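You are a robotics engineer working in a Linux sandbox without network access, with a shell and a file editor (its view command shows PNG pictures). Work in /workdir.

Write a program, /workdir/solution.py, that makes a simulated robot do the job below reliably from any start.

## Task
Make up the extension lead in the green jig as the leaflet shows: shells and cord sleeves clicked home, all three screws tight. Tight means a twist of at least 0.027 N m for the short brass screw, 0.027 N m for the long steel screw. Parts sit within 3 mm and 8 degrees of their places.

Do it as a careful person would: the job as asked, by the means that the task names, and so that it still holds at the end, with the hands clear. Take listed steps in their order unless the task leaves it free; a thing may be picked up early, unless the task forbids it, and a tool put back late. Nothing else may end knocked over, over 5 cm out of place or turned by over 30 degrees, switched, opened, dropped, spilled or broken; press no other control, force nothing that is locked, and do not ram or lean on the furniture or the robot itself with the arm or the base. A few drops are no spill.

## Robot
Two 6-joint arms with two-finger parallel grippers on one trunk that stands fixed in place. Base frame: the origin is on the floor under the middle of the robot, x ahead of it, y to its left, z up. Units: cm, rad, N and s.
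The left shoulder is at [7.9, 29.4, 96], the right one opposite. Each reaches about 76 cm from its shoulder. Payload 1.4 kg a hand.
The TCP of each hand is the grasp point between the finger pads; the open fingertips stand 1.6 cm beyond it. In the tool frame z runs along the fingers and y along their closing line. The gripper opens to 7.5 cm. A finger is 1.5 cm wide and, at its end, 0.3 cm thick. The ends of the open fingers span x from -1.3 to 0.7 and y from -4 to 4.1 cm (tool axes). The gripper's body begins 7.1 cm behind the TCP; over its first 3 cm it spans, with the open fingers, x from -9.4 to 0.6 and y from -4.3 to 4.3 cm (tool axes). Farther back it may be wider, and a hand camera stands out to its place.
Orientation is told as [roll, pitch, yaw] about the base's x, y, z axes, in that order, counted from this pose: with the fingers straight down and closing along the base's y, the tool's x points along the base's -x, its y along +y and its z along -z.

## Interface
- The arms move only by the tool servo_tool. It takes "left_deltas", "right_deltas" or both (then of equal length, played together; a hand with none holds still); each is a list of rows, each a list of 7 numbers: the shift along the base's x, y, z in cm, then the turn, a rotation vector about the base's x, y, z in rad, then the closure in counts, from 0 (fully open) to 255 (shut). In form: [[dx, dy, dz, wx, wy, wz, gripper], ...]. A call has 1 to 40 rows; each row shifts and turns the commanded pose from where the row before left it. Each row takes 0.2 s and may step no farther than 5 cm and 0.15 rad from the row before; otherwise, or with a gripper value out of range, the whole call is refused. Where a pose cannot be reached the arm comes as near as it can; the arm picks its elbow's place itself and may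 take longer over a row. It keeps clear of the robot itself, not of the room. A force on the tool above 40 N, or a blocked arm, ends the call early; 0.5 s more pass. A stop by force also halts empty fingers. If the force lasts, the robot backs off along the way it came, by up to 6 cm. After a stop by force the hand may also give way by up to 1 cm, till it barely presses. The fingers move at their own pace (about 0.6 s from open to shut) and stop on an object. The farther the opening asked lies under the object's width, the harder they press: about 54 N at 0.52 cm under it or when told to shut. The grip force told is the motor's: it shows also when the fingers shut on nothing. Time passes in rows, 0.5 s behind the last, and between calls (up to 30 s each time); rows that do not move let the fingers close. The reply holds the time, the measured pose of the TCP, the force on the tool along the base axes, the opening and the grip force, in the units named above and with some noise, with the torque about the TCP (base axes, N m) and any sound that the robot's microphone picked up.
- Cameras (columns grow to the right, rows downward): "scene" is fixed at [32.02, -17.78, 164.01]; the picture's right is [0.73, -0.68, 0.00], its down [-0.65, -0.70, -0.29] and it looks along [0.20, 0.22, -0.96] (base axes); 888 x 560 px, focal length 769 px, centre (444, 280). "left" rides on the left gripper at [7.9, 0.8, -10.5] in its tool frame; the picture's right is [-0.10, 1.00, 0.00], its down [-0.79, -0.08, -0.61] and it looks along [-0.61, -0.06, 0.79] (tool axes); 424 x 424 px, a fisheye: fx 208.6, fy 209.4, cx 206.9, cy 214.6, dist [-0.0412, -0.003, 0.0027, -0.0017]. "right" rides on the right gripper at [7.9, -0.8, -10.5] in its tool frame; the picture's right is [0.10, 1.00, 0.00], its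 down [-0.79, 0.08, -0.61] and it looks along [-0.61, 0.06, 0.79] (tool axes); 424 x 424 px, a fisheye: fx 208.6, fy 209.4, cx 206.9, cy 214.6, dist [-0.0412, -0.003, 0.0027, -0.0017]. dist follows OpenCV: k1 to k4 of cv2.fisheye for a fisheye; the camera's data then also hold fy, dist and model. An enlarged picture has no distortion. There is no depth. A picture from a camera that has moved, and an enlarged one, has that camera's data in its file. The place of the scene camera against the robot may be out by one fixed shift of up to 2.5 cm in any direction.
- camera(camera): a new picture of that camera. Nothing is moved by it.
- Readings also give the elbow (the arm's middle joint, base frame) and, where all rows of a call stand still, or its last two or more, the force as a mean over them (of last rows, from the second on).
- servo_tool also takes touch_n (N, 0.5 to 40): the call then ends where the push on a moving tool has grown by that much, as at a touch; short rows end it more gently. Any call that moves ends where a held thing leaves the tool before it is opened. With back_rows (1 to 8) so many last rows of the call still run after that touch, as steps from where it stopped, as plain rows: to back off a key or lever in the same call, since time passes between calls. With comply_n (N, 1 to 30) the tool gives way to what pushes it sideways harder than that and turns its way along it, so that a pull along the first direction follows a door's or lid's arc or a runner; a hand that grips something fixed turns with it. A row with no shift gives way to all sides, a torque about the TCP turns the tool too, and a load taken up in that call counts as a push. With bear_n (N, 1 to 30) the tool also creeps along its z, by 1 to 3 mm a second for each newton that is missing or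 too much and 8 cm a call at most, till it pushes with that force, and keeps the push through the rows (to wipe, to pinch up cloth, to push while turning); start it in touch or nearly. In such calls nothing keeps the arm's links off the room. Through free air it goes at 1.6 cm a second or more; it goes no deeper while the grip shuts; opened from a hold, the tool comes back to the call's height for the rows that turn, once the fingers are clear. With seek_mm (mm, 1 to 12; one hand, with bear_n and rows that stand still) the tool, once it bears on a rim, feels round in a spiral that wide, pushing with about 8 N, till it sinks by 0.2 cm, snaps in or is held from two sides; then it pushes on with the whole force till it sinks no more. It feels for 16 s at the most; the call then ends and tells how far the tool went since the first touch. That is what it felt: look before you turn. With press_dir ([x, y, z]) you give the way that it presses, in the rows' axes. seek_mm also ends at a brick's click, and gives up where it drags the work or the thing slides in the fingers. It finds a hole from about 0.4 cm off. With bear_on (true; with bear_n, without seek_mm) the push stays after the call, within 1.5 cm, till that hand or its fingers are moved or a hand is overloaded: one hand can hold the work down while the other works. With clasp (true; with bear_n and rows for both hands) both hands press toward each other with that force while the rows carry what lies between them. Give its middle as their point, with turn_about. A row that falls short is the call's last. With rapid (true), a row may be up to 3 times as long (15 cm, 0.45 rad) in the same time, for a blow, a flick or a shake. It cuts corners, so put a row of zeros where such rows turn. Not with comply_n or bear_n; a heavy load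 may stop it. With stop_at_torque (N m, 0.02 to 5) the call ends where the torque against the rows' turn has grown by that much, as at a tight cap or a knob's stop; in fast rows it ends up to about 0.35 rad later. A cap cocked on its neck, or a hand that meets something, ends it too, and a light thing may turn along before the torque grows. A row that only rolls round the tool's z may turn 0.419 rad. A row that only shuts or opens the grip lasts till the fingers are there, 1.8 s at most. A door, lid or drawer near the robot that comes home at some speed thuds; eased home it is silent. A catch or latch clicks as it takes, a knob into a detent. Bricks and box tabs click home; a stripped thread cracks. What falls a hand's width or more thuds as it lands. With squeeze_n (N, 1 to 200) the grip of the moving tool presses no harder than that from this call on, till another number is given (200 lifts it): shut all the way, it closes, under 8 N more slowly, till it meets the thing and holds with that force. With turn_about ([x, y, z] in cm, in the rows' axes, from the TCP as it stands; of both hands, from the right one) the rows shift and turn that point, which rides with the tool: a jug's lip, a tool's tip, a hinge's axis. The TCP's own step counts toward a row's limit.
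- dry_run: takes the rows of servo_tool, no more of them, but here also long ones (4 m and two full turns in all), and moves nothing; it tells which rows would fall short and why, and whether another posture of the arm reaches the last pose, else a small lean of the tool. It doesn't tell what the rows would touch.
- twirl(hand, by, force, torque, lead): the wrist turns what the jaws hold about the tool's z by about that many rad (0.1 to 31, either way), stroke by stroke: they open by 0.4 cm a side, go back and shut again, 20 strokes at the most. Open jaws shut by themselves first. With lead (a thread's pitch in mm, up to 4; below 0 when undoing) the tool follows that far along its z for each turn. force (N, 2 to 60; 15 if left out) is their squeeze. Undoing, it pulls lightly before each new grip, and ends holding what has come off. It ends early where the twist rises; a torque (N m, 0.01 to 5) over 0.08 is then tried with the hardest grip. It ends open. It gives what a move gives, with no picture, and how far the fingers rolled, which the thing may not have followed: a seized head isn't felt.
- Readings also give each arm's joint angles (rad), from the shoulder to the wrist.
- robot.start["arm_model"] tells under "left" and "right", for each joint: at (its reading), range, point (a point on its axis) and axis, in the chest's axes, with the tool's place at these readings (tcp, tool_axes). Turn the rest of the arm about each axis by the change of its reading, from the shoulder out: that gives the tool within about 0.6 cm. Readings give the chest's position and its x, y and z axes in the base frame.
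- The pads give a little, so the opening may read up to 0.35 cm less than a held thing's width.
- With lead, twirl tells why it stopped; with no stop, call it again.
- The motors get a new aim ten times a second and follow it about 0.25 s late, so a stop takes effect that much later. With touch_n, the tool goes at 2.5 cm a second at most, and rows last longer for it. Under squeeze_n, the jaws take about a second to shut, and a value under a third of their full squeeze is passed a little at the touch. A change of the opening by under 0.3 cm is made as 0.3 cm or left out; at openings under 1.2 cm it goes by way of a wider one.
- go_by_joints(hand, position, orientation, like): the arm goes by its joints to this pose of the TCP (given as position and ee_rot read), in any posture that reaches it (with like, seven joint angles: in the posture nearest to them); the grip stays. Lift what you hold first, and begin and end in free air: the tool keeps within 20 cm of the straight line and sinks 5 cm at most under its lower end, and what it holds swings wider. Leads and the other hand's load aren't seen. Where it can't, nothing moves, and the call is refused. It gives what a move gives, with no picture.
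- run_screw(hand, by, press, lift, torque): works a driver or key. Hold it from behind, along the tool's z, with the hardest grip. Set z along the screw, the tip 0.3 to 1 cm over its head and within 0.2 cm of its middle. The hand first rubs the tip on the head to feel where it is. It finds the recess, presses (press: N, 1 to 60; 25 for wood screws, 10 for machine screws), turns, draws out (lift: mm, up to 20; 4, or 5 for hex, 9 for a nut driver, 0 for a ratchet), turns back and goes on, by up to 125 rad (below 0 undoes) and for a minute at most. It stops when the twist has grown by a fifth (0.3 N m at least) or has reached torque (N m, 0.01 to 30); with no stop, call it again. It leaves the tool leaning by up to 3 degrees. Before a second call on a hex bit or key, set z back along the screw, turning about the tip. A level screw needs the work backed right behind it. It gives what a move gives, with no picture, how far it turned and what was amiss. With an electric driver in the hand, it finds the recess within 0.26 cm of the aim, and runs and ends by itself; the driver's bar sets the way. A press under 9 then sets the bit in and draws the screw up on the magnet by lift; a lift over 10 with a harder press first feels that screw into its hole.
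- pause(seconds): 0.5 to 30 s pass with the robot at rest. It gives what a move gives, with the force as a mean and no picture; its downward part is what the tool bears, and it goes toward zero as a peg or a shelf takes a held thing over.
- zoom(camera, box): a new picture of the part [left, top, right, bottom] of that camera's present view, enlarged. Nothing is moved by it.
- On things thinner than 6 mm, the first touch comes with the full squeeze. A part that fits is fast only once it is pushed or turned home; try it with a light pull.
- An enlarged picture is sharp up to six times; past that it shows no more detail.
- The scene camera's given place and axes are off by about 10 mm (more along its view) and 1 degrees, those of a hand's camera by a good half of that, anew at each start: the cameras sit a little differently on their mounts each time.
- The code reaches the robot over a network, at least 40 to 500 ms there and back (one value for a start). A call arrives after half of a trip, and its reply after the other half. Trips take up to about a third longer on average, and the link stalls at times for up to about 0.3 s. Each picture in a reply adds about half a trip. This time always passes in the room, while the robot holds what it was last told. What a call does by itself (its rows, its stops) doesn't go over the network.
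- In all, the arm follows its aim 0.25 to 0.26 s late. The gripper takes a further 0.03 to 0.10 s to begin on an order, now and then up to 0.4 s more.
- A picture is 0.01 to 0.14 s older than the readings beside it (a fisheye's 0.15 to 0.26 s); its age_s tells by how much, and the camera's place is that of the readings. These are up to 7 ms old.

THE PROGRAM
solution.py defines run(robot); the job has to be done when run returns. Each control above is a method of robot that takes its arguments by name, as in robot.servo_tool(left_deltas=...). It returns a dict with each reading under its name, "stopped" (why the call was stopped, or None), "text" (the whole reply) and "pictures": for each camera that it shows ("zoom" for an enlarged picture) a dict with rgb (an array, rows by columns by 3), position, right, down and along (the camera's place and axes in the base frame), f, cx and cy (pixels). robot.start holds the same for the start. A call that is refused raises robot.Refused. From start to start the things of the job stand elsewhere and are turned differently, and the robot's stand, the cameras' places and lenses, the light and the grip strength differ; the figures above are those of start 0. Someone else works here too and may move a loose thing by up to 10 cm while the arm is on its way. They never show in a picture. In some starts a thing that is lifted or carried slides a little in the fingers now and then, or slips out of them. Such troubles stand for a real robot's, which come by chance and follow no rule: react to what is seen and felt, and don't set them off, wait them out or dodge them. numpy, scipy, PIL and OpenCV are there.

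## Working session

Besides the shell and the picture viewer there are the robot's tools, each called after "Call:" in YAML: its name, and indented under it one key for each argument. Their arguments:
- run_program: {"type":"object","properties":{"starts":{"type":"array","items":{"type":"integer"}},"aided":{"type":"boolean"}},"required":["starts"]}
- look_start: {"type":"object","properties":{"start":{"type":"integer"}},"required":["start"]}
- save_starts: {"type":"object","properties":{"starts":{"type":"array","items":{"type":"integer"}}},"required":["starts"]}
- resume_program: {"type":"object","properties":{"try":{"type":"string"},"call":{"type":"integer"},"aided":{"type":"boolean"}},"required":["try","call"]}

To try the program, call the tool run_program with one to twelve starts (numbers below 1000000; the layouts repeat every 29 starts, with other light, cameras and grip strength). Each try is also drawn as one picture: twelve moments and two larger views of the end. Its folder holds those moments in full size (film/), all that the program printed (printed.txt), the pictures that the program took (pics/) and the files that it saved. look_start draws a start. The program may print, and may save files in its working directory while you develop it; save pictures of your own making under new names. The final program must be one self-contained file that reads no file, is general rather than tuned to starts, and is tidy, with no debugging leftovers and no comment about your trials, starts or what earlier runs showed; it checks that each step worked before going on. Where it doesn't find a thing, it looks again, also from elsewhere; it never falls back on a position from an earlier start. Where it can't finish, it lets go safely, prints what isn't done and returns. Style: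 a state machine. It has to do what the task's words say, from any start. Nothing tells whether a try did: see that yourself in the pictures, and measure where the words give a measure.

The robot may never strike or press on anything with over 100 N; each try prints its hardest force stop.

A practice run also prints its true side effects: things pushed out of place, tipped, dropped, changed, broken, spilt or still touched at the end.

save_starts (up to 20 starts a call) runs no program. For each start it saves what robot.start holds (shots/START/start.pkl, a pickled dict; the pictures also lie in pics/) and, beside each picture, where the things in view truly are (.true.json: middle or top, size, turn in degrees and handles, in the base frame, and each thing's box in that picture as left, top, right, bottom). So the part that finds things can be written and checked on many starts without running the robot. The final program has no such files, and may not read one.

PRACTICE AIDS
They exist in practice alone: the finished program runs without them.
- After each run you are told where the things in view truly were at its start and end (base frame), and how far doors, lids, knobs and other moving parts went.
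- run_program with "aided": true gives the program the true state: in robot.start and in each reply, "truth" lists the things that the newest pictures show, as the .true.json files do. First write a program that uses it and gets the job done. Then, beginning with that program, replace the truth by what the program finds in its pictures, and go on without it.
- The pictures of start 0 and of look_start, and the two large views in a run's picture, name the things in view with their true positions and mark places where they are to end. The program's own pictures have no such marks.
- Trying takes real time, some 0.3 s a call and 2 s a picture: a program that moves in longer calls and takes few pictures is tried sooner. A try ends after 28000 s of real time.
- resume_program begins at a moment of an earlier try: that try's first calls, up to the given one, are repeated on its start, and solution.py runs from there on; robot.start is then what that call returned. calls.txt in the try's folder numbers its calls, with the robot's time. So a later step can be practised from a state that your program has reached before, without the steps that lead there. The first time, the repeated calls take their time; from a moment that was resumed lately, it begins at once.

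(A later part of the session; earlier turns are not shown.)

```bash
cd /workdir; cat src/cell.py src/handling.py
```

```text
from grips import *

# ---------------------------------------------------------------- the work place as the robot knows it

HOMES = {
    "cream lower shell": shift(-20.5, 7.2, 0.6), "white lower shell": shift(-11.5, 7.0, 0.6),
    "white upper shell": shift(-11.5, 0.8, 0.6), "black sleeve": shift(14.8, -2.6, 1.05),
    "white sleeve": shift(14.8, 3.2, 1.05), "screwdriver": shift(*DRIVER_STAND[:2], 0.0),
}
ROOM = Solid([], plain=[box(-70, 60, -30, 12.5, -8, TABLE_Z), box(-70, 60, 12.5, 40, -8, 11)])
ROOM.outline = ROOM.outline[np.abs(ROOM.outline[:, 1] - 12.5) < 0.01]
JIG_SLAB = Solid([], plain=[box(-7.5, 7.5, -6.2, 6.2, 0, JIG_SEAT)])
UP = np.array([0, 0, 1.0])


class Part(Body):
    def __init__(self, kind, T):
        super().__init__(T, SOLIDS[kind])
        self.kind = kind


def cheapest(options, judge, limit=np.inf, patience=12):
    """Judge the (lower bound, item) options in their order, till none is likely to beat the best (cost, result) or the limit."""
    best, idle = (np.inf, None), 0
    for bound, item in sorted(options, key=lambda option: option[0]):
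        if bound >= min(best[0], limit) - 0.15 or idle > patience:
            break
        result = judge(item)
        if result and result[0] < best[0]:
            best, idle = result, 0
        elif result and best[1] is not None:
            idle += 1
    return best


def gap(movers, things, reach=0.5):
    """The least distance, up to the reach, between solids at given poses and the things."""
    least = reach
    for thing in things:
        back, B = inv(thing.world), thing.solid
        for T, A in movers:
            T = back @ T
            middle, half = T[:3, :3] @ A.middle + T[:3, 3], np.abs(T[:3, :3]) @ (A.high - A.middle) + least
            low, high = middle - half, middle + half
            if (low < B.high).all() and (high > B.low).all():
                least = B.nearest(apply(T, A.outline), least)
                least = A.nearest(apply(inv(T), B.outline[((B.outline > low) & (B.outline < high)).all(1)]), least)
                if least < 0:
                    return least
    return least


def jig_guess(shot):
    """The pose that the jig has if it is the largest green patch, level and facing the robot; or None."""
    r, g, b = np.moveaxis(shot.image, 2, 0)
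    mask = ((g > 1.12 * r + 2) & (g > 0.88 * b) & (g < 170)).astype(np.uint8)
    mask = cv2.morphologyEx(mask, cv2.MORPH_OPEN, np.ones((5, 5), np.uint8))
    outlines = cv2.findContours(mask, cv2.RETR_EXTERNAL, cv2.CHAIN_APPROX_NONE)[0]
    if not outlines:
        return None
    rays, eye = shot.rays(max(outlines, key=cv2.contourArea)[:, 0]), shot.camera.world[:3, 3]
    if len(rays) < 50 or rays[:, 2].max() > -0.05:
        return None
    middle, (a, b), angle = cv2.minAreaRect((100 * rays[:, :2] / -rays[:, 2:]).astype(np.float32))
    drop = 100 * (15.0 + 12.4) / (a + b)
    yaw = wrap(np.radians(angle + (90 if a < b else 0)) + np.pi / 2, np.pi) - np.pi / 2
    return pose(rz(yaw), np.r_[eye[:2] + np.array(middle) * drop / 100, eye[2] - drop - JIG_TOP])


class Cell:
    """The arms and all known bodies; every pose is told in the board's frame."""

    def __init__(self, robot):
        self.robot = robot
        self.arms = {side: Arm(robot, side) for side in SIDES}
        self.board, self.jig = Part("board", np.eye(4)), Part("jig", np.eye(4))
        self.room, self.jig_slab = Body(np.eye(4), ROOM), Body(np.eye(4), JIG_SLAB, self.jig)
        self.parts = []

    def other(self, arm):
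        return self.arms["left" if arm.side == "right" else "right"]

    @property
    def things(self):
        return [self.board, self.jig] + self.parts

    @property
    def screens(self):
        return self.things + [body for arm in self.arms.values() for body in arm.bodies]

    def obstacles(self, *but):
        """All that stands or lies about, but these."""
        carried = [arm.held for arm in self.arms.values()]
        return [b for b in self.things + [self.room, self.jig_slab] if b not in but and b not in carried]

    def note(self, *what):
        """A hook for following the program's work."""

    # ---- looking

    def calibrate_camera(self, arm):
        """Find the camera's true place on the hand from its view of the fingers at three openings."""
        views = []
        for opening in (4.0, 1.2, OPEN):
            arm.grip(opening)
            shot = arm.picture(apply(arm.T, (0, 0, 0.3)), 3.0 + opening / 4)
            fingers = [Body(f.T, f.solid, arm.hand) for f in arm.fingers]
            views.append((shot, fingers, fingers))
        arm.camera.T = arm.told_mount
        arm.camera.doubt((0.4, 0.4, 0.8, 0.009, 0.009, 0.009), anew=True)
        fit = Fit(views, [arm.camera]).search(8).keep()
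        self.note("camera", arm, fit)
        return fit.share() > 0.48

    def find_board(self, arm):
        """Find the jig and the board from where the arm is, and place the arm's base by them."""
        guess = jig_guess(arm.picture(apply(arm.camera.world, (0, -6, 20)), 15))
        if guess is not None:
            guess = jig_guess(arm.picture(guess[:3, 3], 14))
        if guess is None:
            return False
        shot, seen, held = arm.picture(apply(guess, (-6, 0, 0)), 22), [self.board, self.jig], arm.T
        arm.hand.T = inv(guess) @ held
        arm.hand.doubt((1.0, 1.0, 1.5, 0.05, 0.05, 0.05), np.eye(4), anew=True)
        arm.hand.doubt((0, 0, 2.0, 0, 0, 0), arm.camera.world)
        fit = Fit([(shot, seen, seen + arm.bodies)], [arm.hand]).search(10)
        self.note("board", arm, fit)
        seen_at, base = arm.T, arm.T @ inv(held)
        found = fit.share() > 0.48 and base[2, 2] > 0.985
        if found:
            upright = rz(np.arctan2(base[1, 0], base[0, 0]))
            arm.base = pose(upright, -upright @ inv(base)[:3, 3])
            arm.P[:6, :6] = np.diag([3.0, 3.0, 3.0, 0.008, 0.008, 0.1]) ** 2
        arm.predict()
        if found:
            fit = Fit([(shot, seen, seen + arm.bodies)], [arm.hand])
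            fit.set(np.linalg.solve(fit.roots[0], twist(inv(arm.T) @ seen_at)))
            fit.solve((2.5, 1.6, 1.0)).keep()
            arm.learn()
        return found

    def fit(self, shots, free=(), search=False):
        """Place the hands and the free bodies by the (arm, picture) pairs; with search, the first of those may be far off."""
        known = [b for b in self.things if b in free or np.trace(b.cov) < 0.1]
        hands = [arm.hand for arm in self.arms.values()] + [shot.camera for _, shot in shots]

        def views(but=()):
            return [(shot, [b for b in known + self.other(arm).fingers if b not in but], self.screens) for arm, shot in shots]

        fit = Fit(views(), list(free) + hands)
        if not search:
            fit.solve((6, 4, 2.5, 1.6, 1.0))
        if search or fit.share() < 0.48:
            fit.undo()
            Fit(views(free[:1]), list(free[1:]) + hands).search()
            for body in free[:1]:
                seen = [b for b in self.screens if body in b.line() and b.solid.points.size]
                Fit([(shot, seen, self.screens) for _, shot in shots], [body]).search()
            fit.adopt().solve((2.5, 1.6, 1.0))
        self.note("look", shots[0][0], fit)
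        return fit

    def accept(self, fit):
        fit.keep()
        for arm in self.arms.values():
            arm.learn()

    def look(self, arm, point, radius, free=(), search=False):
        """Take a picture, and place the hand and the free bodies by it if it shows them well enough."""
        for _ in range(2):
            fit = self.fit([(arm, arm.picture(point, radius))], free, search)
            if fit.share() > 0.42:
                self.accept(fit)
                return True
            fit.undo()
        return False

    def calibrate_fingers(self, arm):
        """Let the other hand's camera see the fingertips over the jig, to tell how far ahead of their own camera they are."""
        point = np.array([-2.0, -2.6, 4.0])
        poses = [pose(rz(yaw) @ ry(-pitch) @ DOWN, point + (0, 0, TIP_Z)) for pitch in (0.1, 0.4, 0.7) for yaw in (1.57, 1.0, 2.1)]
        T = next(T for T in poses if slack(arm.joints_for(T)) > 0.2)
        arm.grip(2.5)
        self.go(arm, T)
        self.look(arm, point - (0, 0, 2), 7)
        if self.post_spotter(arm, point, T):
            jaw = Body(np.eye(4), None, arm.hand).doubt((0.03, 0.03, 0.2, 0, 0, 0), arm.camera.world)
            for finger in arm.fingers:
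                finger.parent = jaw
            fit = self.fit([(each, each.picture(point - (0, 0, 1), 5)) for each in (self.other(arm), arm)], [jaw], True)
            for finger in arm.fingers:
                finger.parent = arm.hand
            if min(fit.share(finger) for finger in arm.fingers) > 0.3:
                self.accept(fit)
                arm.move_fingers(jaw.T)
            else:
                fit.undo()

    # ---- moving about

    def lifted(self, arm, q, height):
        """A posture with the hand that much higher, drawn in toward the shoulder where it must be."""
        T = raised(forward(arm.side, q), height)
        inward = -rz(q[0])[:, 0]
        for pull in np.arange(0, 12, 0.5):
            higher = inverse(arm.side, shift(*pull * inward) @ T)
            if higher is not None and higher[2] > min(q[2], 0.5):
                return np.clip(higher, Q_LOW + 0.01, Q_HIGH - 0.01)
        return q

    def travel(self, arm, q):
        """Take the arm to a posture, over whatever stands between."""
        other = self.other(arm)
        things = self.obstacles() + other.bodies + [other.held] * (other.held is not None)

        def room(posture):
            return gap(arm.solids(arm.pose_at(posture), loaded=True), things, 1.5)

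        def clear(path):
            for a, b in zip(path[:-1], path[1:]):
                count = int(np.abs(b - a) @ (45, 45, 30, 24, 17, 9) / 1.5) + 1
                for posture in np.linspace(a, b, count + 1)[1:]:
                    tip = arm.pose_at(posture)[:3, 3]
                    need = min(1.5, *(free + 0.35 * np.linalg.norm(tip - end) for free, end in ends))
                    if room(posture) < need - 0.15:
                        return False
            return True

        ends = [(room(posture), arm.pose_at(posture)[:3, 3]) for posture in (arm.q, q)]
        low = min(end[2] for _, end in ends)
        for height in (0, 2, 4.5, 8, 13, 18):
            vias = [self.lifted(arm, posture, low + height - end[2]) if low + height > end[2] else posture
                    for posture, (_, end) in zip((arm.q, q), ends)]
            if clear([arm.q] + vias + [q]):
                break
        self.note("travel", arm.side, height, q)
        if arm.follow(vias + [q]):
            raise Stuck("the %s arm was stopped on its way" % arm.side)

    def park(self, arm):
        if np.abs(arm.q - PARKED).max() > 0.1:
            self.travel(arm, PARKED)

    def apart(self, arm, q):
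        """How far the middle of the arm's links is from the other arm's, in that posture."""
        other = self.other(arm)
        return np.linalg.norm(arm.links(q)[:, None] - other.links(other.q), axis=2).min()

    def go(self, arm, T):
        """Take the hand to a pose, with the other arm out of the way."""
        q, other = arm.joints_for(T), self.other(arm)
        if slack(q) < 0:
            raise Stuck("out of the %s arm's reach" % arm.side)
        way = np.linspace(arm.q, q, 10)
        if any(self.apart(arm, p) < 15 or gap(arm.solids(arm.pose_at(p), loaded=True), other.bodies, 4) < 4 for p in way):
            self.park(other)
        self.travel(arm, q)

    def vantages(self, arm, point, distances, above=0.32):
        """Poses of the hand from which its camera sees the point clear of the fingers, each with the ray."""
        aim = unit(arm.camera.T[:3, :3] @ (0, -above, 1))
        for heading, tilt, distance in product(np.radians(np.arange(0, 360, 20)), np.radians([8, 20, 32, 44, 56, 68]), distances):
            R = rz(heading) @ ry(np.arctan2(-aim[0], aim[2]) - tilt) @ DOWN
            T = pose(R, point - distance * R @ aim - R @ arm.camera.T[:3, 3])
            q = arm.joints_for(T)
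            if slack(q) > 0.08 and q[2] > 0.65:
                yield T, q, R @ aim

    def visible(self, eye, points, solids):
        """The share of the points that none of the (pose, solid) pairs hides."""
        hidden = [solid.hides(apply(inv(T), eye), apply(inv(T), points), 0.1) for T, solid in solids]
        return 1 - np.any(hidden, axis=0).mean() if hidden else 1.0

    def vantage(self, arm, point, distance, unlike=(), above=0.32):
        """The cost and pose of a hand that sees the point from that far, and from other sides than these rays."""
        tall = [(b.world, b.solid) for b in self.parts if b.kind == "screwdriver" and np.linalg.norm(b.middle - point) > 1]
        options = [(np.arccos(-ray[2]) ** 2 + 3 * sum(np.exp((ray @ seen - 1) / 0.12) for seen in unlike)
                    + 0.08 * np.abs(q - arm.q).sum(), T) for T, q, ray in self.vantages(arm, point, [distance], above)]
        for cost, T in sorted(options, key=lambda option: option[0]):
            if (self.visible((T @ arm.camera.T)[:3, 3], point + box(-1, 1, -1, 1, 0, 0), tall) == 1
                    and gap(arm.solids(T, loaded=True), self.obstacles(), 1.5) >= 1.5):
                return cost, T
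        return np.inf, None

    def post_spotter(self, arm, point, T, points=None):
        """Bring the other hand to see the point across the view that this hand has from T; tells if it can."""
        other = self.other(arm)
        if other.held is not None:
            return False
        own = unit(point - (T @ arm.camera.T)[:3, 3])
        points = point + box(-0.6, 0.6, -0.6, 0.6, -0.3, -0.1) if points is None else points
        working = [Body(*pair) for pair in arm.solids(T) + arm.solids(raised(T, 3))]
        tall = [(b.world, b.solid) for b in self.parts if b.kind == "screwdriver" and b is not arm.held]
        links = arm.links(arm.joints_for(T))
        options = list(self.vantages(other, point, (20, 26, 33)))
        here = apply(inv(other.camera.world), point)
        if np.linalg.norm(unit(here)[:2] - (0, -0.3)) < 0.3 and here[2] < 36:
            options.append((other.T, other.q, unit(point - other.camera.world[:3, 3])))

        def judge(option):
            cost, pose_, q = option
            if np.linalg.norm(other.links(q)[:, None] - links, axis=2).min() < 16:
                return None
            solids = other.solids(pose_, OPEN)
            if gap(solids, self.obstacles(), 2) < 2 or gap(solids, working, 4.5) < 4.5:
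                return None
            return cost + 1.5 * (1 - self.visible((pose_ @ other.camera.T)[:3, 3], points, arm.solids(T) + solids[:2] + tall)), q

        costs = [1.5 * (ray @ own) ** 2 + 0.02 * np.linalg.norm(point - (pose_ @ other.camera.T)[:3, 3]) + 0.3 * (q is not other.q)
                 for pose_, q, ray in options]
        cost, q = cheapest([(c, (c, pose_, q)) for c, (pose_, q, _) in zip(costs, options)], judge)
        self.note("spotter", cost)
        if cost > 2.5:
            return False
        if other.opening < OPEN:
            other.grip(OPEN)
        if q is not other.q:
            self.travel(other, q)
        return True
from search import *

# ---------------------------------------------------------------- taking parts up and putting them down

HOVER = 2.2
PICK_DROPS = (0, 0.04, 0.08)


class Lost(Stuck):
    """A part is not where it was thought to be."""


class Hold:
    """An arm with a grip on a part: the hand's pose, how far it stays too high, the opening to come and go with, the cost."""

    def __init__(self, arm, grip, T, drop, opening, cost):
        self.arm, self.grip, self.T, self.drop, self.opening, self.cost = arm, grip, T, drop, opening, cost


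def way_out(T):
    """Upward, but along the faces of the fingers."""
    return unit(UP - T[2, 1] * T[:3, 1])


def backed(T, distance):
    return shift(*distance * way_out(T)) @ T


def strain(arm, *poses):
    """A cost for coming near the arm's limits at these poses; infinite beyond them."""
    cost = 0.0
    for T in poses:
        q = arm.joints_for(T)
        if slack(q) < 0.04 or q[2] < 0.42:
            return np.inf
        cost = max(cost, 0.4 / np.sin(min(q[2] - FORE_BEND, 1.5)) - 0.4 + 3 * max(0, 0.12 - slack(q)))
    return cost


class Handling(Finder):
    def hold(self, arm, part, P, grip, drops=(0,)):
        """The Hold for this grip on the part if it were at P (or so little above it), or None."""
        if grip.T[:3, 2] @ P[2, :3] > -0.4 or strain(arm, P @ grip.T, raised(P @ grip.T, HOVER)) == np.inf:
            return None
        things = self.obstacles(part)
        for drop in drops:
            T = raised(P @ grip.T, drop)
            if gap(arm.solids(T, grip.width), things, 0.1) < 0.05:
                continue
            beside = things + [Body(raised(P, drop), part.solid)]
            rooms = []
            for margin in (0.55, 0.35, 0.22):
                room = 0.25
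                for height in (0.2, 0.9, 1.8):
                    room = room > 0.04 and gap(arm.solids(backed(T, height), grip.width + 2 * margin), beside, room)
                if room > 0.04 and gap(arm.solids(T, grip.width + 2 * margin)[:2], beside, 0.1) > 0.02:
                    rooms.append((4 * max(0, 0.2 - room) + 0.55 - margin, margin))
                    if room >= 0.2:
                        break
            if rooms:
                cost, margin = min(rooms)
                return Hold(arm, grip, T, drop, grip.width + 2 * margin, cost + strain(arm, T, raised(T, HOVER)) + 1.5 * drop)
        return None

    def sight(self, arms, part, radius=None, also=(), point=None, search=False):
        """Look from one or both hands at a part that should be about where it is known to be, and place it better."""
        point, radius = part.middle if point is None else point, radius or part.solid.radius + 1.5
        shots, cov = [(arm, arm.picture(point, radius)) for arm in arms], part.cov
        holder = next((arm for arm in self.arms.values() if arm.held is part), None)
        for search in (search, True):
            fit = self.fit(shots, [part, *also], search)
            if len(shots) > 1 and fit.share(None, shots[1][1]) < 0.35:
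                fit.undo()
                shots = shots[:1]
                fit = self.fit(shots, [part, *also], search)
            if fit.share() > 0.33 and fit.evidence(part) > (4 if holder is None else -1.5):
                self.accept(fit)
                return fit
            fit.undo()
            if holder is None:
                part.doubt((0.4, 0.4, 0.1, 0.03, 0.03, 0.15), pose(None, part.middle))
            else:
                part.doubt((0.3, 0.02, 0.3, 0.02, 0.2, 0.02), holder.T @ shift(0, 0, 1))
        part.cov = cov
        raise Lost("the %s is not where it was" % part.kind)

    def eyes(self, arm, part, P, T):
        """The hands that watch the part at P while this hand is at T."""
        points = apply(P, part.solid.outline[::len(part.solid.outline) // 40])
        return [arm] + [self.other(arm)] * self.post_spotter(arm, apply(P, part.solid.middle), T, points)

    def pick(self, part, hold, squeeze=25, lift=3.0):
        arm, grip = hold.arm, hold.grip
        arm.grip(hold.opening)
        self.go(arm, backed(part.world @ grip.T, HOVER))
        eyes = self.eyes(arm, part, part.world, part.world @ grip.T)
        arm.settle(backed(part.world @ grip.T, HOVER - 0.4), within=(0.25, 0.25, 0.3), angle=0.03)
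        part.doubt((0.06, 0.06, 0.02, 0.01, 0.01, 0.02), pose(None, part.middle))
        self.sight(eyes, part)
        arm.settle(backed(part.world @ grip.T, 0.8), within=(0.1, 0.1, 0.15), angle=0.02)
        self.sight(eyes, part)
        T = raised(part.world @ grip.T, hold.drop)
        touches = gap(arm.solids(raised(T, -0.12), hold.opening), self.obstacles(part), 0.1) < 0.02
        arm.lower(raised(T, -0.15 * touches))
        off = twist(inv(part.world @ grip.T) @ arm.T)
        arm.grip(0, squeeze)
        self.note("shut", off, arm.width, grip.width, arm.grip_force)
        if not -0.4 < arm.width - grip.width < 0.2:
            arm.grip(hold.opening)
            arm.glide(shift(*HOVER * way_out(arm.T)))
            raise Lost("the fingers missed the %s" % part.kind)
        part.parent, part.T, arm.held = arm.hand, inv(grip.T @ motion(off * (1, 0, 1, 0.5, 1, 0))), part
        part.doubt((0.07, 0.03, 0.07, 0.03, 0.03, 0.015), arm.T @ shift(0, 0, TIP_Z), anew=True)
        arm.glide(shift(0, 0, lift), step=0.4)
        if grip.width > 0.8:
            self.sight(eyes, part)

    def let_go(self, arm, opening, onto=None):
        part, arm.held = arm.held, None
        part.attach(onto)
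        arm.grip(opening)
        arm.glide(shift(*(HOVER + 0.4) * way_out(arm.T)), step=0.4)
        part.doubt((0.1, 0.1, 0.15, 0.04, 0.04, 0.04), pose(None, part.middle), anew=True)

    def put(self, hold, onto, seat, mouth):
        """Lower the held part onto its seat on another body; it begins to enter at the mouth's height above it."""
        arm = hold.arm
        part, drop = arm.held, hold.drop

        def aim(height):
            return raised(onto.world @ seat, height) @ inv(part.T)

        def point():
            return apply(part.T, np.r_[part.solid.middle[:2], part.solid.low[2]])

        self.go(arm, aim(mouth + 1.2))
        eyes = self.eyes(arm, part, raised(onto.world @ seat, mouth), aim(mouth))
        arm.settle(aim(mouth + 0.7), point(), within=(0.25, 0.25, 0.25), angle=0.03)
        self.sight(eyes, part, also=[onto])
        arm.settle(aim(mouth + 0.2), point(), within=(0.06, 0.06, 0.1))
        self.sight(eyes, part, also=[onto])
        arm.settle(aim(mouth + 0.1), point(), within=(0.05, 0.05, 0.15))
        arm.lower(aim(drop + 0.1), point())
        self.note("put", arm.miss(aim(drop), point()), arm.force)
        self.let_go(arm, hold.opening, onto)
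        part.T = seat
        self.sight(eyes, part, also=[onto])
        self.note("seat", part.kind, twist(inv(seat) @ part.T))

    def presser(self, spot, *but):
        """The arm, and its pose and fingertip's point, for pressing on a spot with shut fingers."""
        def judge(item):
            cost, arm, T, point = item
            room = gap(arm.solids(raised(T, 0.1), 0.0), self.obstacles(*but), 0.3)
            return room > 0.03 and (cost + 2 * (0.3 - room), (arm, T, point))

        options = []
        for arm, yaw, pitch in product(self.arms.values(), np.radians(np.arange(0, 360, 30)), np.radians([0, -12, 12, -24, 24])):
            R, point = rz(yaw) @ DOWN @ ry(pitch), pad_point(pitch, 0.03)
            T = pose(R, spot - R @ point)
            cost = strain(arm, T, raised(T, HOVER)) + 3 * (pitch - 0.1) ** 2
            if cost < np.inf:
                cost += 0.1 * np.abs(arm.joints_for(T) - arm.q).sum() + max(0, 0.35 - slack(arm.joints_for(T)))
                options.append((cost, (cost, arm, T, point)))
        return cheapest(options, judge)[1]

    def press(self, part, spot, forces):
        """Press straight down on a spot of a part (its own axes) with shut fingers; tells whether it clicked."""
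        arm, T, point = self.presser(apply(part.world, spot), part)
        arm.grip(0, 15)
        self.go(arm, raised(T, 1.6))
        self.sight([arm], part)
        T = shift(*apply(part.world, spot) - apply(T, point)) @ T
        arm.settle(raised(T, 0.7), point, within=(0.1, 0.1, 0.3), angle=0.03)
        arm.lower(raised(T, -0.1), point, 0.1)
        led, clicked = np.zeros(6), False
        for force in forces:
            step = arm.give(-force * UP, point) - led
            led += step
            arm.lead(step, 5, 2)
            self.note("press", force, arm.force, arm.miss(T, point), arm.reply["text"].split("chest axes")[-1][60:])
        arm.lead(-led, 6)
        arm.glide(shift(0, 0, HOVER + 0.8), step=0.4)
        return arm
```

```bash
cd /workdir; cat src/passing.py src/plan.py src/search.py; cat exp.py dev.py
```

```text
from handling import *

# ---------------------------------------------------------------- passing a part from hand to hand

STANDOFF = 4.5


class Meeting:
    """The taking hand's grip, the part's pose in the air, the play that each hand opens by, and the cost."""

    def __init__(self, grip, P, play, cost):
        self.grip, self.P, self.play, self.cost = grip, P, play, cost


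def drawn_back(T, distance):
    return T @ shift(0, 0, -distance)


class Passing(Handling):
    def rendezvous(self, part, hands):
        """The cost and the pose of the part in the air before the robot, for two hands at given poses on it."""
        across = unit(hands["right"][:3, 2] - hands["left"][:3, 2])
        frame = np.c_[across, np.linalg.svd([across])[2][1:].T]
        frame[:, 2] *= np.linalg.det(frame)
        middle = (hands["left"][:3, 3] + hands["right"][:3, 3]) / 2
        robot = self.arms["right"].base[:3, 3]
        options = []
        for z, yaw, tilt, spin in product((10, 16), (0, -0.5, 0.5), (0, -0.5, 0.5), np.radians(np.arange(0, 360, 24))):
            R = rz(np.pi + yaw) @ ry(tilt) @ rx(spin) @ frame.T
            P, cost = pose(R, (robot[0], min(-6, robot[1] + 43), z) - R @ middle), 0.0
            for side, T in hands.items():
                T = P @ T
                q = self.arms[side].joints_for(T) if T[2, 2] < 0.1 and cost < np.inf else None
                cost += np.inf if slack(q) < 0.12 else 0.5 * (1 + T[2, 2]) ** 2 + 2 * max(0, 0.45 - slack(q)) + max(0, 1.2 - q[2])
            if cost < np.inf:
                options.append((cost, (cost, P)))

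        def judge(item):
            cost, P = item
            things = self.obstacles(part)
            poses = [(self.arms[side], drawn_back(P @ T, back)) for side, T in hands.items() for back in (0, STANDOFF)]
            if any(slack(arm.joints_for(T)) < 0.05 or gap(arm.solids(T, OPEN) + [(P, part.solid)], things, 2) < 2 for arm, T in poses):
                return None
            links = [arm.links(arm.joints_for(T)) for arm, T in poses[::2]]
            return np.linalg.norm(links[0][:, None] - links[1], axis=2).min() > 11 and (cost, P)

        return cheapest(options, judge)

    def inspect(self, arm):
        """Show the held part to the other hand's camera from the side, to learn how it lies between the fingers."""
        part, other = arm.held, self.other(arm)
        point = (apply(part.T, part.solid.middle) + (0, 0, 1)) / 2
        aim = unit(other.camera.T[:3, :3] @ (0, -0.32, 1))
        level = ry(np.arctan2(-aim[0], aim[2]))
        options = []
        for facing, spin in product((1, -1), np.radians([0, 60, 120, 180, 240, 300])):
            R = rx(facing * 1.3) @ rz(spin) @ level
            T = pose(R, point - (17 + part.solid.radius) * R @ aim - R @ other.camera.T[:3, 3])
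            if gap(other.solids(T, OPEN), [Body(*pair) for pair in arm.solids(np.eye(4), loaded=True)], 2.5) >= 2.5:
                options.append((abs(T[2, 2]), T))

        def judge(T):
            cost, P = self.rendezvous(part, {arm.side: inv(part.T), other.side: inv(part.T) @ T})
            return P is not None and (cost, (P @ inv(part.T), T))

        held, T = cheapest(options, judge)[1]
        other.grip(OPEN)
        self.go(arm, held)
        self.travel(other, other.joints_for(held @ T))
        part.doubt((0.1, 0.01, 0.1, 0.02, 0.15, 0.01), arm.T @ shift(0, 0, TIP_Z - 0.3))
        for turn in (0, 0.6):
            if turn:
                arm.follow([arm.q + (0, 0, 0, 0, 0, -turn * np.sign(arm.q[5]))])
            arm.loosen()
            self.sight([other], part, part.solid.radius + 2.2, point=apply(arm.T, point), search=True)

    def room_between(self, part, holder, held, mover, grip, play, need):
        """The room that a hand has to come to its grip on a part, or leave it, beside the hand that holds it."""
        there = [Body(*pair) for pair in holder.solids(held.T, held.width)]
        room = 0.8
        for back in (0, 1, 2.2, STANDOFF):
            solids = mover.solids(drawn_back(grip.T, back), grip.width + 2 * play)
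            room = gap(solids, there, room)
            if room < need or gap(solids[:2], [Body(np.eye(4), part.solid)], 0.2) < 0.15:
                return 0.0
        return room

    def meeting(self, part, giver, give, take, need=0.12):
        """Where the giver, with its grip, can pass the part to the other hand's grip; or None."""
        taker = self.other(giver)
        if np.linalg.norm(take.T[:3, 2] - give.T[:3, 2]) < 0.6 or np.linalg.norm((take.T - give.T)[:3] @ (0, 0, 1.1, 1)) < 1:
            return None
        rooms = []
        for play in (0.55, 0.35):
            room = self.room_between(part, giver, give, taker, take, play, need)
            rooms.append((room and min(room, self.room_between(part, taker, take, giver, give, play, need)), play))
        room, play = max(rooms, key=lambda r: r[0] + 0.3 * r[1] * (r[0] > 0))
        if room == 0:
            return None
        cost, P = self.rendezvous(part, {giver.side: give.T, taker.side: take.T})
        tips = apply(take.T, box(-0.4, 0.5, -take.width / 2 - play, take.width / 2 + play, 0, 1))
        eye = (give.T @ giver.camera.T)[:3, 3]
        blind = 1 - self.visible(eye, tips, giver.solids(give.T, give.width)[:2])
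        return None if P is None else Meeting(take, P, play, 0.4 * cost + 2 * (0.8 - room) + 0.55 - play + 0.6 * blind)

    def hand_over(self, giver, give, meeting, squeeze=25):
        part, taker, take = giver.held, self.other(giver), meeting.grip
        taker.grip(take.width + 2 * meeting.play)
        self.go(giver, meeting.P @ inv(part.T))
        self.travel(taker, taker.joints_for(drawn_back(part.world @ take.T, STANDOFF)))
        for arm in (giver, taker):
            arm.loosen()
        for back, within in ((STANDOFF, 0.5), (2.0, 0.15), (0.9, 0.08)):
            taker.settle(drawn_back(part.world @ take.T, back), within=within, angle=0.03)
            between_hands = (apply(giver.T, (0, 0, 1)) + apply(taker.T, (0, 0, 1))) / 2
            self.sight([taker, giver], part, 2.6 + back / 2 + 0.3 * part.solid.radius, point=between_hands, search=back == STANDOFF)
        taker.settle(part.world @ take.T, within=0.06, angle=0.025)
        off = twist(inv(part.world @ take.T) @ taker.T)
        taker.grip(0, squeeze)
        self.note("taken", off, taker.width, take.width, taker.grip_force)
        giver.grip(give.width + 2 * meeting.play)
        giver.held, taker.held = None, part
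        part.parent, part.T = taker.hand, inv(take.T @ motion(off * (1, 0, 1, 0.5, 1, 0)))
        part.doubt((0.07, 0.03, 0.07, 0.04, 0.06, 0.015), taker.T @ shift(0, 0, TIP_Z), anew=True)
        giver.glide(shift(*-STANDOFF * giver.T[:3, 2]), step=0.4)
from passing import *

# ---------------------------------------------------------------- choosing grips and ways

MAP_CORNER, MAP_CELL = np.array([-60.0, -22.0]), 0.2
PASS_COST, STAGE_COST = 0.8, 1.6


class Goal:
    """Where a kind of part belongs on another body.

    It begins to enter at the mouth's height above its seat, and may be let go by up to the drop above it.
    """

    def __init__(self, kind, onto, seats, mouth, drop):
        self.kind, self.onto, self.seats, self.mouth = kind, onto, seats, mouth
        self.drops = np.arange(0, drop + 0.01, 0.1)


def reach(arm, P, grip):
    """What a grip on a part at P costs at the least."""
    return np.inf if grip.T[:3, 2] @ P[2, :3] > -0.4 else strain(arm, P @ grip.T, raised(P @ grip.T, HOVER))


class Planner(Passing):
    def heights(self, *but):
        """A function that tells the height of the highest known thing at each point."""
        grid = np.full((220, 500), TABLE_Z, np.float32)
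        pieces = [apply(b.world, piece) for b in self.obstacles(self.room, *but) for piece in b.solid.pieces]
        for corners in sorted(pieces, key=lambda c: c[:, 2].max()):
            outline = cv2.convexHull(np.round((corners[:, :2] - MAP_CORNER) / MAP_CELL).astype(np.int32))
            cv2.fillConvexPoly(grid, outline, float(corners[:, 2].max()))

        def height(points):
            cells = np.clip(np.round((np.asarray(points)[..., :2] - MAP_CORNER) / MAP_CELL).astype(int), 0, (499, 219))
            return grid[cells[..., 1], cells[..., 0]]
        return height

    def stages(self, part, R):
        """Poses, each with a cost, in which the part could lie, resting like that, free and level on the board or the jig."""
        height, rest = self.heights(part), lying(part.kind, R)
        half = apply(rest, part.solid.corners).max(0)[:2]
        grid = np.array(list(product(*(np.linspace(-1, 1, int(4 * h) + 8) for h in half), [0])))
        spots = np.array(list(product(np.arange(-29, 4.1, 0.5), np.arange(-9, 6.1, 0.5), [0])))
        spots[:, 2] = height(spots)
        spots = spots[(np.abs(spots[:, 2]) < 0.1) | (np.abs(spots[:, 2] - JIG_SEAT) < 0.1)]

        def levels(size, yaw):
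            return height(spots[:, None] + (grid * np.r_[size, 0]) @ rz(yaw).T) - spots[:, 2:]

        poses = []
        for yaw in np.radians(np.arange(0, 180, 30)):
            around = [levels(half + margin, yaw) for margin in (0.3, 0.7, 1.1, 1.5)]
            room = sum((level.max(1) < 0.05) * (0.5 + 0.5 * (level.min(1) > -0.05)) for level in around)
            room *= np.abs(levels(np.maximum(0.7 * half, np.minimum(half + 0.6, 1.2)), yaw)).max(1) < 0.05
            cost, taken = 0.3 * (4 - room) + 0.2 * (spots[:, 2] < 1), []
            for k in np.argsort(cost)[:np.count_nonzero(room)]:
                if room[k] and len(taken) < 5 and all(np.linalg.norm(spots[k] - spot) > 6 for spot in taken):
                    taken.append(spots[k])
                    poses += [(cost[k], pose(rz(yaw + turn), spots[k]) @ rest) for turn in (0, np.pi)]
        return poses


class Route:
    """Finds the cheapest way for a part to its goal: with one grip, from hand to hand, or by laying it down between."""

    def __init__(self, cell, part, goal):
        self.cell, self.part, self.goal = cell, part, goal
        self.pairs = list(product(cell.arms.values(), GRIPS[part.kind]))
        self.finish, self.passing, self.least, self.stages = map(cache, (self.finish, self.passing, self.least, self.stages))

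    def least(self, arm, grip):
        return min(reach(arm, self.goal.onto.world @ seat, grip) for seat in self.goal.seats)

    def bound(self, arm, grip):
        return min(self.least(arm, grip), PASS_COST + 0.5)

    def finish(self, arm, grip):
        """The cost, and the Hold and the seat, for seating the part with this grip."""
        def judge(seat):
            hold = self.cell.hold(arm, self.part, self.goal.onto.world @ seat, grip, self.goal.drops)
            return hold and (hold.cost, (hold, seat))

        return cheapest([(reach(arm, self.goal.onto.world @ seat, grip), seat) for seat in self.goal.seats], judge)

    def passing(self, giver, give, need=0.4):
        """The cost and the Meeting for passing the part to a grip with which the other hand can seat it."""
        taker = self.cell.other(giver)

        def judge(item):
            grip, S = item
            cost = PASS_COST + grip.cost + self.finish(taker, grip)[0]
            meeting = cost < np.inf and self.cell.meeting(self.part, giver, give, Grip(S @ grip.T, grip.width), need)
            return meeting and (cost + meeting.cost, meeting)

        options = [(PASS_COST + 0.5 + grip.cost + self.least(taker, grip) + 0.5 * abs((S @ grip.T)[:3, 2] @ give.T[:3, 2]), (grip, S))
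                   for grip, S in product(GRIPS[self.part.kind], likenesses(self.part.kind))]
        return cheapest(options, judge)

    def onward(self, arm, grip):
        cost = self.finish(arm, grip)[0]
        return cost if cost < PASS_COST + 1 else min(cost, self.passing(arm, grip)[0])

    def taking(self, P):
        """The cost and the Hold for taking the part at P, so that it need not be laid down again."""
        def judge(pair):
            hold = self.cell.hold(pair[0], self.part, P, pair[1], PICK_DROPS)
            return hold and (hold.cost + pair[1].cost + self.onward(*pair), hold)

        options = [(grip.cost + reach(arm, P, grip), (arm, grip)) for arm, grip in self.pairs]
        return cheapest([(cost + self.bound(*pair), pair) for cost, pair in options if cost < np.inf], judge)

    def stages(self, k):
        """Places where the part could lie in its k-th way, each with a lower bound of what it costs from there."""
        found = []
        for cost, P in self.cell.stages(self.part, rests(self.part.kind)[k]):
            options = [(grip.cost + reach(arm, P, grip), (arm, grip)) for arm, grip in self.pairs if grip.cost < 1.2]
            options = [(own + self.bound(*pair), (own, pair)) for own, pair in options if own < np.inf]
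            found.append((cost, cheapest(options, lambda item: (item[0] + self.onward(*item[1]), item))[0], P))
        return found

    def laying(self, arm, grip, limit=np.inf):
        """The cost, and the Hold and the part's pose, for laying it down from this grip where it can be taken better."""
        def judge(item):
            cost, P, S = item
            hold = self.cell.hold(arm, self.part, P @ S, grip, np.arange(0, 0.7, 0.1))
            return hold and (STAGE_COST + cost + hold.cost + self.taking(P)[0], (hold, P @ S))

        options = []
        for k, R in enumerate(rests(self.part.kind)):
            S = min(likenesses(self.part.kind), key=lambda S: (R @ S[:3, :3] @ grip.T[:3, 2])[2])
            if (R @ S[:3, :3] @ grip.T[:3, 2])[2] < -0.5:
                options += [(STAGE_COST + cost + ahead + reach(arm, P @ S, grip), (cost, P, S)) for cost, ahead, P in self.stages(k)]
        return cheapest(options, judge, limit, 3)

    def first_hold(self):
        """The Hold with which to take the part where it lies, or None."""
        P = self.part.world
        cost, best = self.taking(P)
        if cost > STAGE_COST + 0.8:
            for arm in self.cell.arms.values():
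                options = sorted(((grip.cost + reach(arm, P, grip), grip) for grip in GRIPS[self.part.kind]), key=lambda o: o[0])
                holds = filter(None, (self.cell.hold(arm, self.part, P, grip, PICK_DROPS) for bound, grip in options if bound < np.inf))
                for hold in islice(holds, 3):
                    own = hold.cost + hold.grip.cost
                    cost, best = min((cost, best), (own + self.laying(arm, hold.grip, cost - own)[0], hold), key=lambda o: o[0])
        self.cell.note("route", self.part.kind, cost)
        return best

    def next_step(self, arm, grip):
        """What to do with the part in this grip: ("seat", (Hold, seat)), ("pass", Meeting), ("lay", (Hold, pose)) or None."""
        steps = [("seat", *self.finish(arm, grip))]
        if steps[0][1] > PASS_COST + 1.5:
            steps.append(("pass", *self.passing(arm, grip, 0.15)))
            steps.append(("lay", *self.laying(arm, grip, min(step[1] for step in steps) - 0.7)))
        name, cost, how = min(steps, key=lambda step: step[1])
        self.cell.note("step", name, cost)
        return (name, how) if cost < np.inf else None
from cell import *

# ---------------------------------------------------------------- getting to know the work place

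SEEKING = ((0.55, 0.5, 1.3, 1.1), (0.3, 0.5, 1.3, 1.1), (0.8, 0.5, 1.3, 1.1), (0.55, 0.2, 1.4, 1.1), (0.55, 0.7, 1.0, 1.0),
           (0.1, 0.3, 1.3, 1.0), (0.9, 0.3, 1.3, 1.0))
TILE, TILE_RADIUS = 8.0, 7.3
TILES = np.array([(x, y, 0) for x in np.arange(-52, 29, TILE) for y in np.arange(-18, 15, TILE)])


class Finder(Cell):
    def register(self, arm):
        """Calibrate the hand's camera and find the board with it."""
        if not any(self.calibrate_camera(arm) for _ in range(2)):
            arm.camera.T = arm.told_mount
            arm.camera.doubt((0.3, 0.3, 0.5, 0.008, 0.008, 0.008), anew=True)
        for turn, *rest in SEEKING:
            arm.follow([np.array([-SIDES[arm.side] * turn - 0.1 * (arm.side == "left"), *rest, 0, 0])])
            if self.find_board(arm):
                return
        raise Stuck("the %s camera does not find the jig" % arm.side)

    def learn_arm(self, arm, points):
        """Look at places on the board from several sides, so that the filter learns the arm's offsets."""
        rays = []
        for point in np.array(points, float):
            far = not rays
            _, T = self.vantage(arm, point, 26 if far else 21, rays)
            if T is not None:
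                self.go(arm, T)
                rays.append(unit(point - arm.camera.world[:3, 3]))
                self.look(arm, point, 13 if far else 9, search=True)

    def still(self, arm, point, radius):
        """A picture that keeps its place when the hand moves on, with what of the hands could stand in its way."""
        shot = arm.picture(point, radius)
        shot.camera.attach(None)
        shot.camera.doubt((0.06, 0.06, 0.08, 0.002, 0.002, 0.002))
        shot.hands = [Body(b.world, b.solid) for each in self.arms.values() for b in each.bodies if b is not arm.housing]
        return shot

    def scan(self, tiles):
        """A picture from above of each of these places."""
        shots, left = [], list(tiles)
        while left:
            first = min(left, key=lambda tile: tile[0])
            middle = np.mean([tile for tile in left if np.abs(tile - first).max() < 2.1 * TILE and tile[0] < first[0] + 1.1 * TILE], axis=0)
            views = [(*self.vantage(arm, point, distance, above=0.5), arm) for arm in self.arms.values() if arm.held is None
                     for point, distance in ((middle, 29), (first, 24))]
            views = [(cost + k % 2, T, arm) for k, (cost, T, arm) in enumerate(views) if T is not None]
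            if not views:
                left = [tile for tile in left if tile is not first]
                continue
            _, T, arm = min(views, key=lambda view: view[0])
            arm.grip(OPEN)
            self.go(arm, T)
            self.look(arm, np.clip(middle, (-27, -4, 0), (27, 4, 0)), 14)
            eye, rest = arm.camera.world[:3, 3], []
            hands = [(b.world, b.solid) for b in arm.fingers + self.other(arm).bodies]
            for tile in left:
                p = unit(apply(inv(arm.camera.world), tile))
                good = p[2] > 0.78 and unit(eye - tile)[2] > 0.8 and self.visible(eye, tile + box(-4.5, 4.5, -4.5, 4.5, 0, 0), hands) == 1
                if good or tile is first:
                    shots.append((tile, self.still(arm, tile, TILE_RADIUS)))
                else:
                    rest.append(tile)
            left = rest
        return shots
from dev import *
def startup(cell,fingers=True):
    L,R=cell.arms['left'],cell.arms['right']
    R.follow([PARKED]); cell.register(L); L.follow([PARKED]); cell.register(R)
    P={k:Part(k,T) for k,T in HOMES.items()}; cell.parts+=P.values(); cell.P=P
    for p in P.values(): p.doubt((.05,.05,.03,.01,.01,.01))
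    cell.learn_arm(R,[(0,0,0),(12,0,0),(-12,-3,0),(0,0,0)]); cell.learn_arm(L,[(-14,-3,0),(-26,-3,0),(-4,-3,0),(-20,-4,0)])
    for arm in (L,R): log(tw(inv(arm.base)),np.degrees(arm.errors[:6]))
    if fingers:
        for arm in (L,R): cell.calibrate_fingers(arm)
def gdesc(h): 
    T=h.T; return '%s tilt=%s x=%s open=%.2f cost=%.2f gT=%s'%(h.arm.side,np.degrees(np.arcsin(T[2,:2])).round(0),T[:2,0].round(1),h.opening,h.cost,h.grip.T[:3,3].round(2))
def do(cell,part,goal,squeeze=15):
    for k in range(8):
        arm=next((a for a in cell.arms.values() if a.held is part),None); t=time.time()
        if arm is None:
            route=Route(cell,part,goal); hold=route.first_hold(); log('plan %.1fs'%(time.time()-t),gdesc(hold),hold.grip.width)
            cell.pick(part,hold,squeeze); arm,want=hold.arm,hold.grip
        else:
            name,how=route.next_step(arm,grip); log('step %.1fs'%(time.time()-t))
            if name=='seat': log(gdesc(how[0])); cell.put(how[0],goal.onto,how[1],goal.mouth); return
            if name=='lay': log(gdesc(how[0]),tw(how[1])); cell.put(how[0],cell.board,how[1],0.6); continue
            cell.hand_over(arm,grip,how,squeeze); arm,want=cell.other(arm),how.grip
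        if want.width<.8: cell.inspect(arm)
        grip=Grip(inv(part.T),want.width); log('in hand',tw(inv(want.T)@grip.T))
def resume(robot,run,name):
    return load(robot,glob.glob('/workdir/runs/*'+run+'*')[-1]+'/cp_%s.pkl'%name)
def views(cell,arm,point,radius,n=3,dist=15,free=(),rays=None):
    rays=rays or []; point=np.array(point,float)
    for k in range(n):
        c,T=cell.vantage(arm,point,dist,rays)
        if T is None: break
        cell.go(arm,T); rays.append(unit(point-arm.camera.world[:3,3])); cell.look(arm,point,radius,free)
        for b in free: log(short(b),tw(b.T),np.sqrt(np.diag(b.cov)))

def goals(cell):
    P=cell.P
    return dict(cl=Goal('cream lower shell',cell.jig,[shift(0,BLOCK_Y,JIG_SEAT)],1.25,.6),wl=Goal('white lower shell',cell.jig,[shift(PLUG_X,PLUG_Y,JIG_SEAT)],1.05,.5),
      cu=Goal('cream upper shell',P['cream lower shell'],[shift(0,0,BLOCK_SEAM)],.45,.3),wu=Goal('white upper shell',P['white lower shell'],[shift(0,0,PLUG_SEAM)],.45,.3))
def find_lying(cell,kind,xy,z,yaws):
    arm=cell.arms['left']; p=np.array([*xy,z+.2]); c,T=cell.vantage(arm,p,17); arm.grip(OPEN); cell.go(arm,T); cell.look(arm,p,9)
    shot=arm.picture(p,2.5); best=None
    for yaw in yaws:
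        s=Part(kind,pose(rz(np.radians(yaw)),(*xy,z))@lying(kind,rests(kind)[0])); s.doubt((.25,.25,.02,.01,.01,.2),pose(None,s.middle)); cell.parts.append(s)
        f=cell.fit([(arm,shot)],[s],True); sh=f.evidence(s); T=s.T; f.undo(); cell.parts.remove(s)
        if best is None or sh>best[0]: best=(sh,s,T)
    s=best[1]; s.T=best[2]; s.doubt((.05,.05,.02,.01,.01,.03),pose(None,s.middle),anew=True); cell.parts.append(s); return s
"""development harness: logging, overlays, checkpoints"""
import os
os.environ['OMP_NUM_THREADS']='1'; os.environ['OPENBLAS_NUM_THREADS']='1'
import sys; sys.path.insert(0,'/workdir'); sys.path.insert(0,'/workdir/src')
from dbg import *
from plan import *
cv2.setNumThreads(1)
DUMP=[True]; LOG=None; N=[0]; ROB=[None]; T0=time.time()
def log(*a):
    global LOG
    if LOG is None: LOG=open('log.txt','w'); os.makedirs('dbg',exist_ok=True)
    print('[%d %.0fs]'%(ROB[0].calls if ROB[0] else 0,ROB[0].t if ROB[0] else 0),*[(np.round(x,3) if isinstance(x,(float,np.floating,np.ndarray)) else x) for x in a],file=LOG,flush=True)
class Proxy:
    def __init__(s,r,calls=0): s.r=r; s.start=r.start; s.calls=calls; s.t=0; s.Refused=r.Refused; s.truth={}; s.see(r.start); ROB[0]=s
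    def see(s,r):
        s.t=r.get('time_s',s.t)
        if r.get('truth'): s.last_truth=r['truth']
    def __getattr__(s,k):
        if k.startswith('__') or k in('r','last_truth'): raise AttributeError(k)
        def f(**a):
            r=getattr(s.r,k)(**a); s.calls+=1; s.see(r)
            if r.get('stopped'): log('STOPPED',r['stopped'])
            for l in r['text'].split('\n'):
                if 'sound' in l or 'heard' in l or 'click' in l or 'thud' in l or 'crack' in l: log('SOUND',l[:200])
            return r
        return f
def short(b): return getattr(b,'kind','f' if b.solid in FINGERS.values() else 'hand')
def note(self,what,*a):
    if len(a)>=2 and isinstance(a[1],Fit):
        arm,fit=a[:2]; N[0]+=1
        seen=list(dict.fromkeys(r[0] for r in fit.tally)); L=fit.lengths
        log(what,'#%d'%N[0],arm.side[0],'/'.join('%.2f'%fit.share(None,v[0]) for v in fit.views),'u2=%.0f'%(fit.u@fit.u),' '.join('%s:%.2f/%d(%.0f)'%(short(b).replace(' shell','').replace(' ','_'),fit.share(b),L(b)[1],fit.evidence(b)) for b in seen if b in fit.free[:2] or short(b) in ('jig','f')),'|',' '.join(short(b)[0]+':'+','.join('%.2f'%v if k<3 else '%.1f'%v for k,v in enumerate(tw(inv(s)@b.T))) for s,b in list(zip(fit.start,fit.free))[:3] if not any(b is v[0].camera for v in fit.views) and np.abs(tw(inv(s)@b.T)).max()>0 or what=='camera'),*a[2:])
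        if DUMP[0]:
            fr={}
            def frozen(b):
                if id(b) not in fr: fr[id(b)]=Body(b.world,b.solid); fr[id(b)].kind=short(b)
                return fr[id(b)]
            Pk(open('dbg/%04d.pkl'%N[0],'wb')).dump([(dict(rgb=sh.rgb,f=sh.f,cx=sh.c[0]+.5,cy=sh.c[1]+.5),sh.camera.world,[frozen(b) for b in seen_],[frozen(b) for b in scr if b.solid in SOLIDS.values() or b.solid in FINGERS.values()]) for sh,seen_,scr in fit.views])
        ims=[overlay(sh,seen,scr,label='#%d %s %.2f'%(N[0],what,fit.share())) for sh,seen,scr in fit.views]
        Image.fromarray(np.hstack(ims)).save('dbg/%04d.jpg'%N[0],quality=92)
    elif what!='travel': log(what,*a)
Cell.note=note
def snap(cell,point,half=74,name=''):
    """scene camera zoom near a board point, for my own eyes"""
    r=cell.robot; p=r.start['pictures'].get('scene') or cell.scene; cell.scene=p
    d=apply(inv(cell.arms['right'].base),point)-p['position']; z=d@p['along']; u,v=p['f']*(d@p['right'])/z+p['cx'],p['f']*(d@p['down'])/z+p['cy']
    h=int(half*.63); u=int(np.clip(u,half,888-half)); v=int(np.clip(v,h,560-h)); N[0]+=1
    q=r.zoom(camera='scene',box=[u-half,v-h,u+half,v+h]); Image.fromarray(q['pictures']['zoom']['rgb']).save('dbg/%04d.jpg'%N[0],quality=92); log('snap #%d'%N[0],name); return q
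class Pk(pickle.Pickler):
    def persistent_id(s,o):
        if isinstance(o,Proxy): return 'robot'
        if isinstance(o,Solid):
            for k,v in SOLIDS.items():
                if v is o: return 'S:'+k
            for k,v in FINGERS.items():
                if v is o: return 'F:%d'%k
def save(obj,name):
    log('CHECKPOINT',name); Pk(open('cp_%s.pkl'%name,'wb')).dump((obj,ROB[0].calls))
def undump(fn):
    class U(pickle.Unpickler):
        def persistent_load(s,i): return SOLIDS[i[2:]] if i[0]=='S' else FINGERS[int(i[2:])]
    return [(Shot(p,Body(T)),seen,scr) for p,T,seen,scr in U(open(fn,'rb')).load()]
def load(robot,fn):
    px=Proxy(robot)
    class U(pickle.Unpickler):
        def persistent_load(s,i): return px if i=='robot' else SOLIDS[i[2:]] if i[0]=='S' else FINGERS[int(i[2:])]
    obj,px.calls=U(open(fn,'rb')).load(); return obj

TR=None
_send=Arm.send
def send(self,commands,**o):
    global TR
    if TR is None: TR=open('trace.txt','w')
    pt=(0,0,TIP_Z); c0,r0=apply(self.base@self.command,pt),apply(self.base@self.read,pt); q0=self.q; R0=self.read; C0=self.command
    res=_send(self,commands,**o)
    c1,r1=apply(self.base@self.command,pt),apply(self.base@self.read,pt); f=lambda v,n=2:' '.join('%*.*f'%(n+4,n,x) for x in v)
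    qc=inverse(self.side,self.command); qc=self.q if qc is None else qc
    print('%d %s n%-2d cmd %s | got %s | lag %s | F %s | qlag %s | at %s w%.2f'%(ROB[0].calls,self.side[0],len(commands),f(c1-c0),f(r1-r0),f(c1-r1),f(self.force,1),f(np.degrees(qc-self.q)),f(apply(self.T,pt)),self.width),o or '',res or '',file=TR,flush=True)
    return res
Arm.send=send
```

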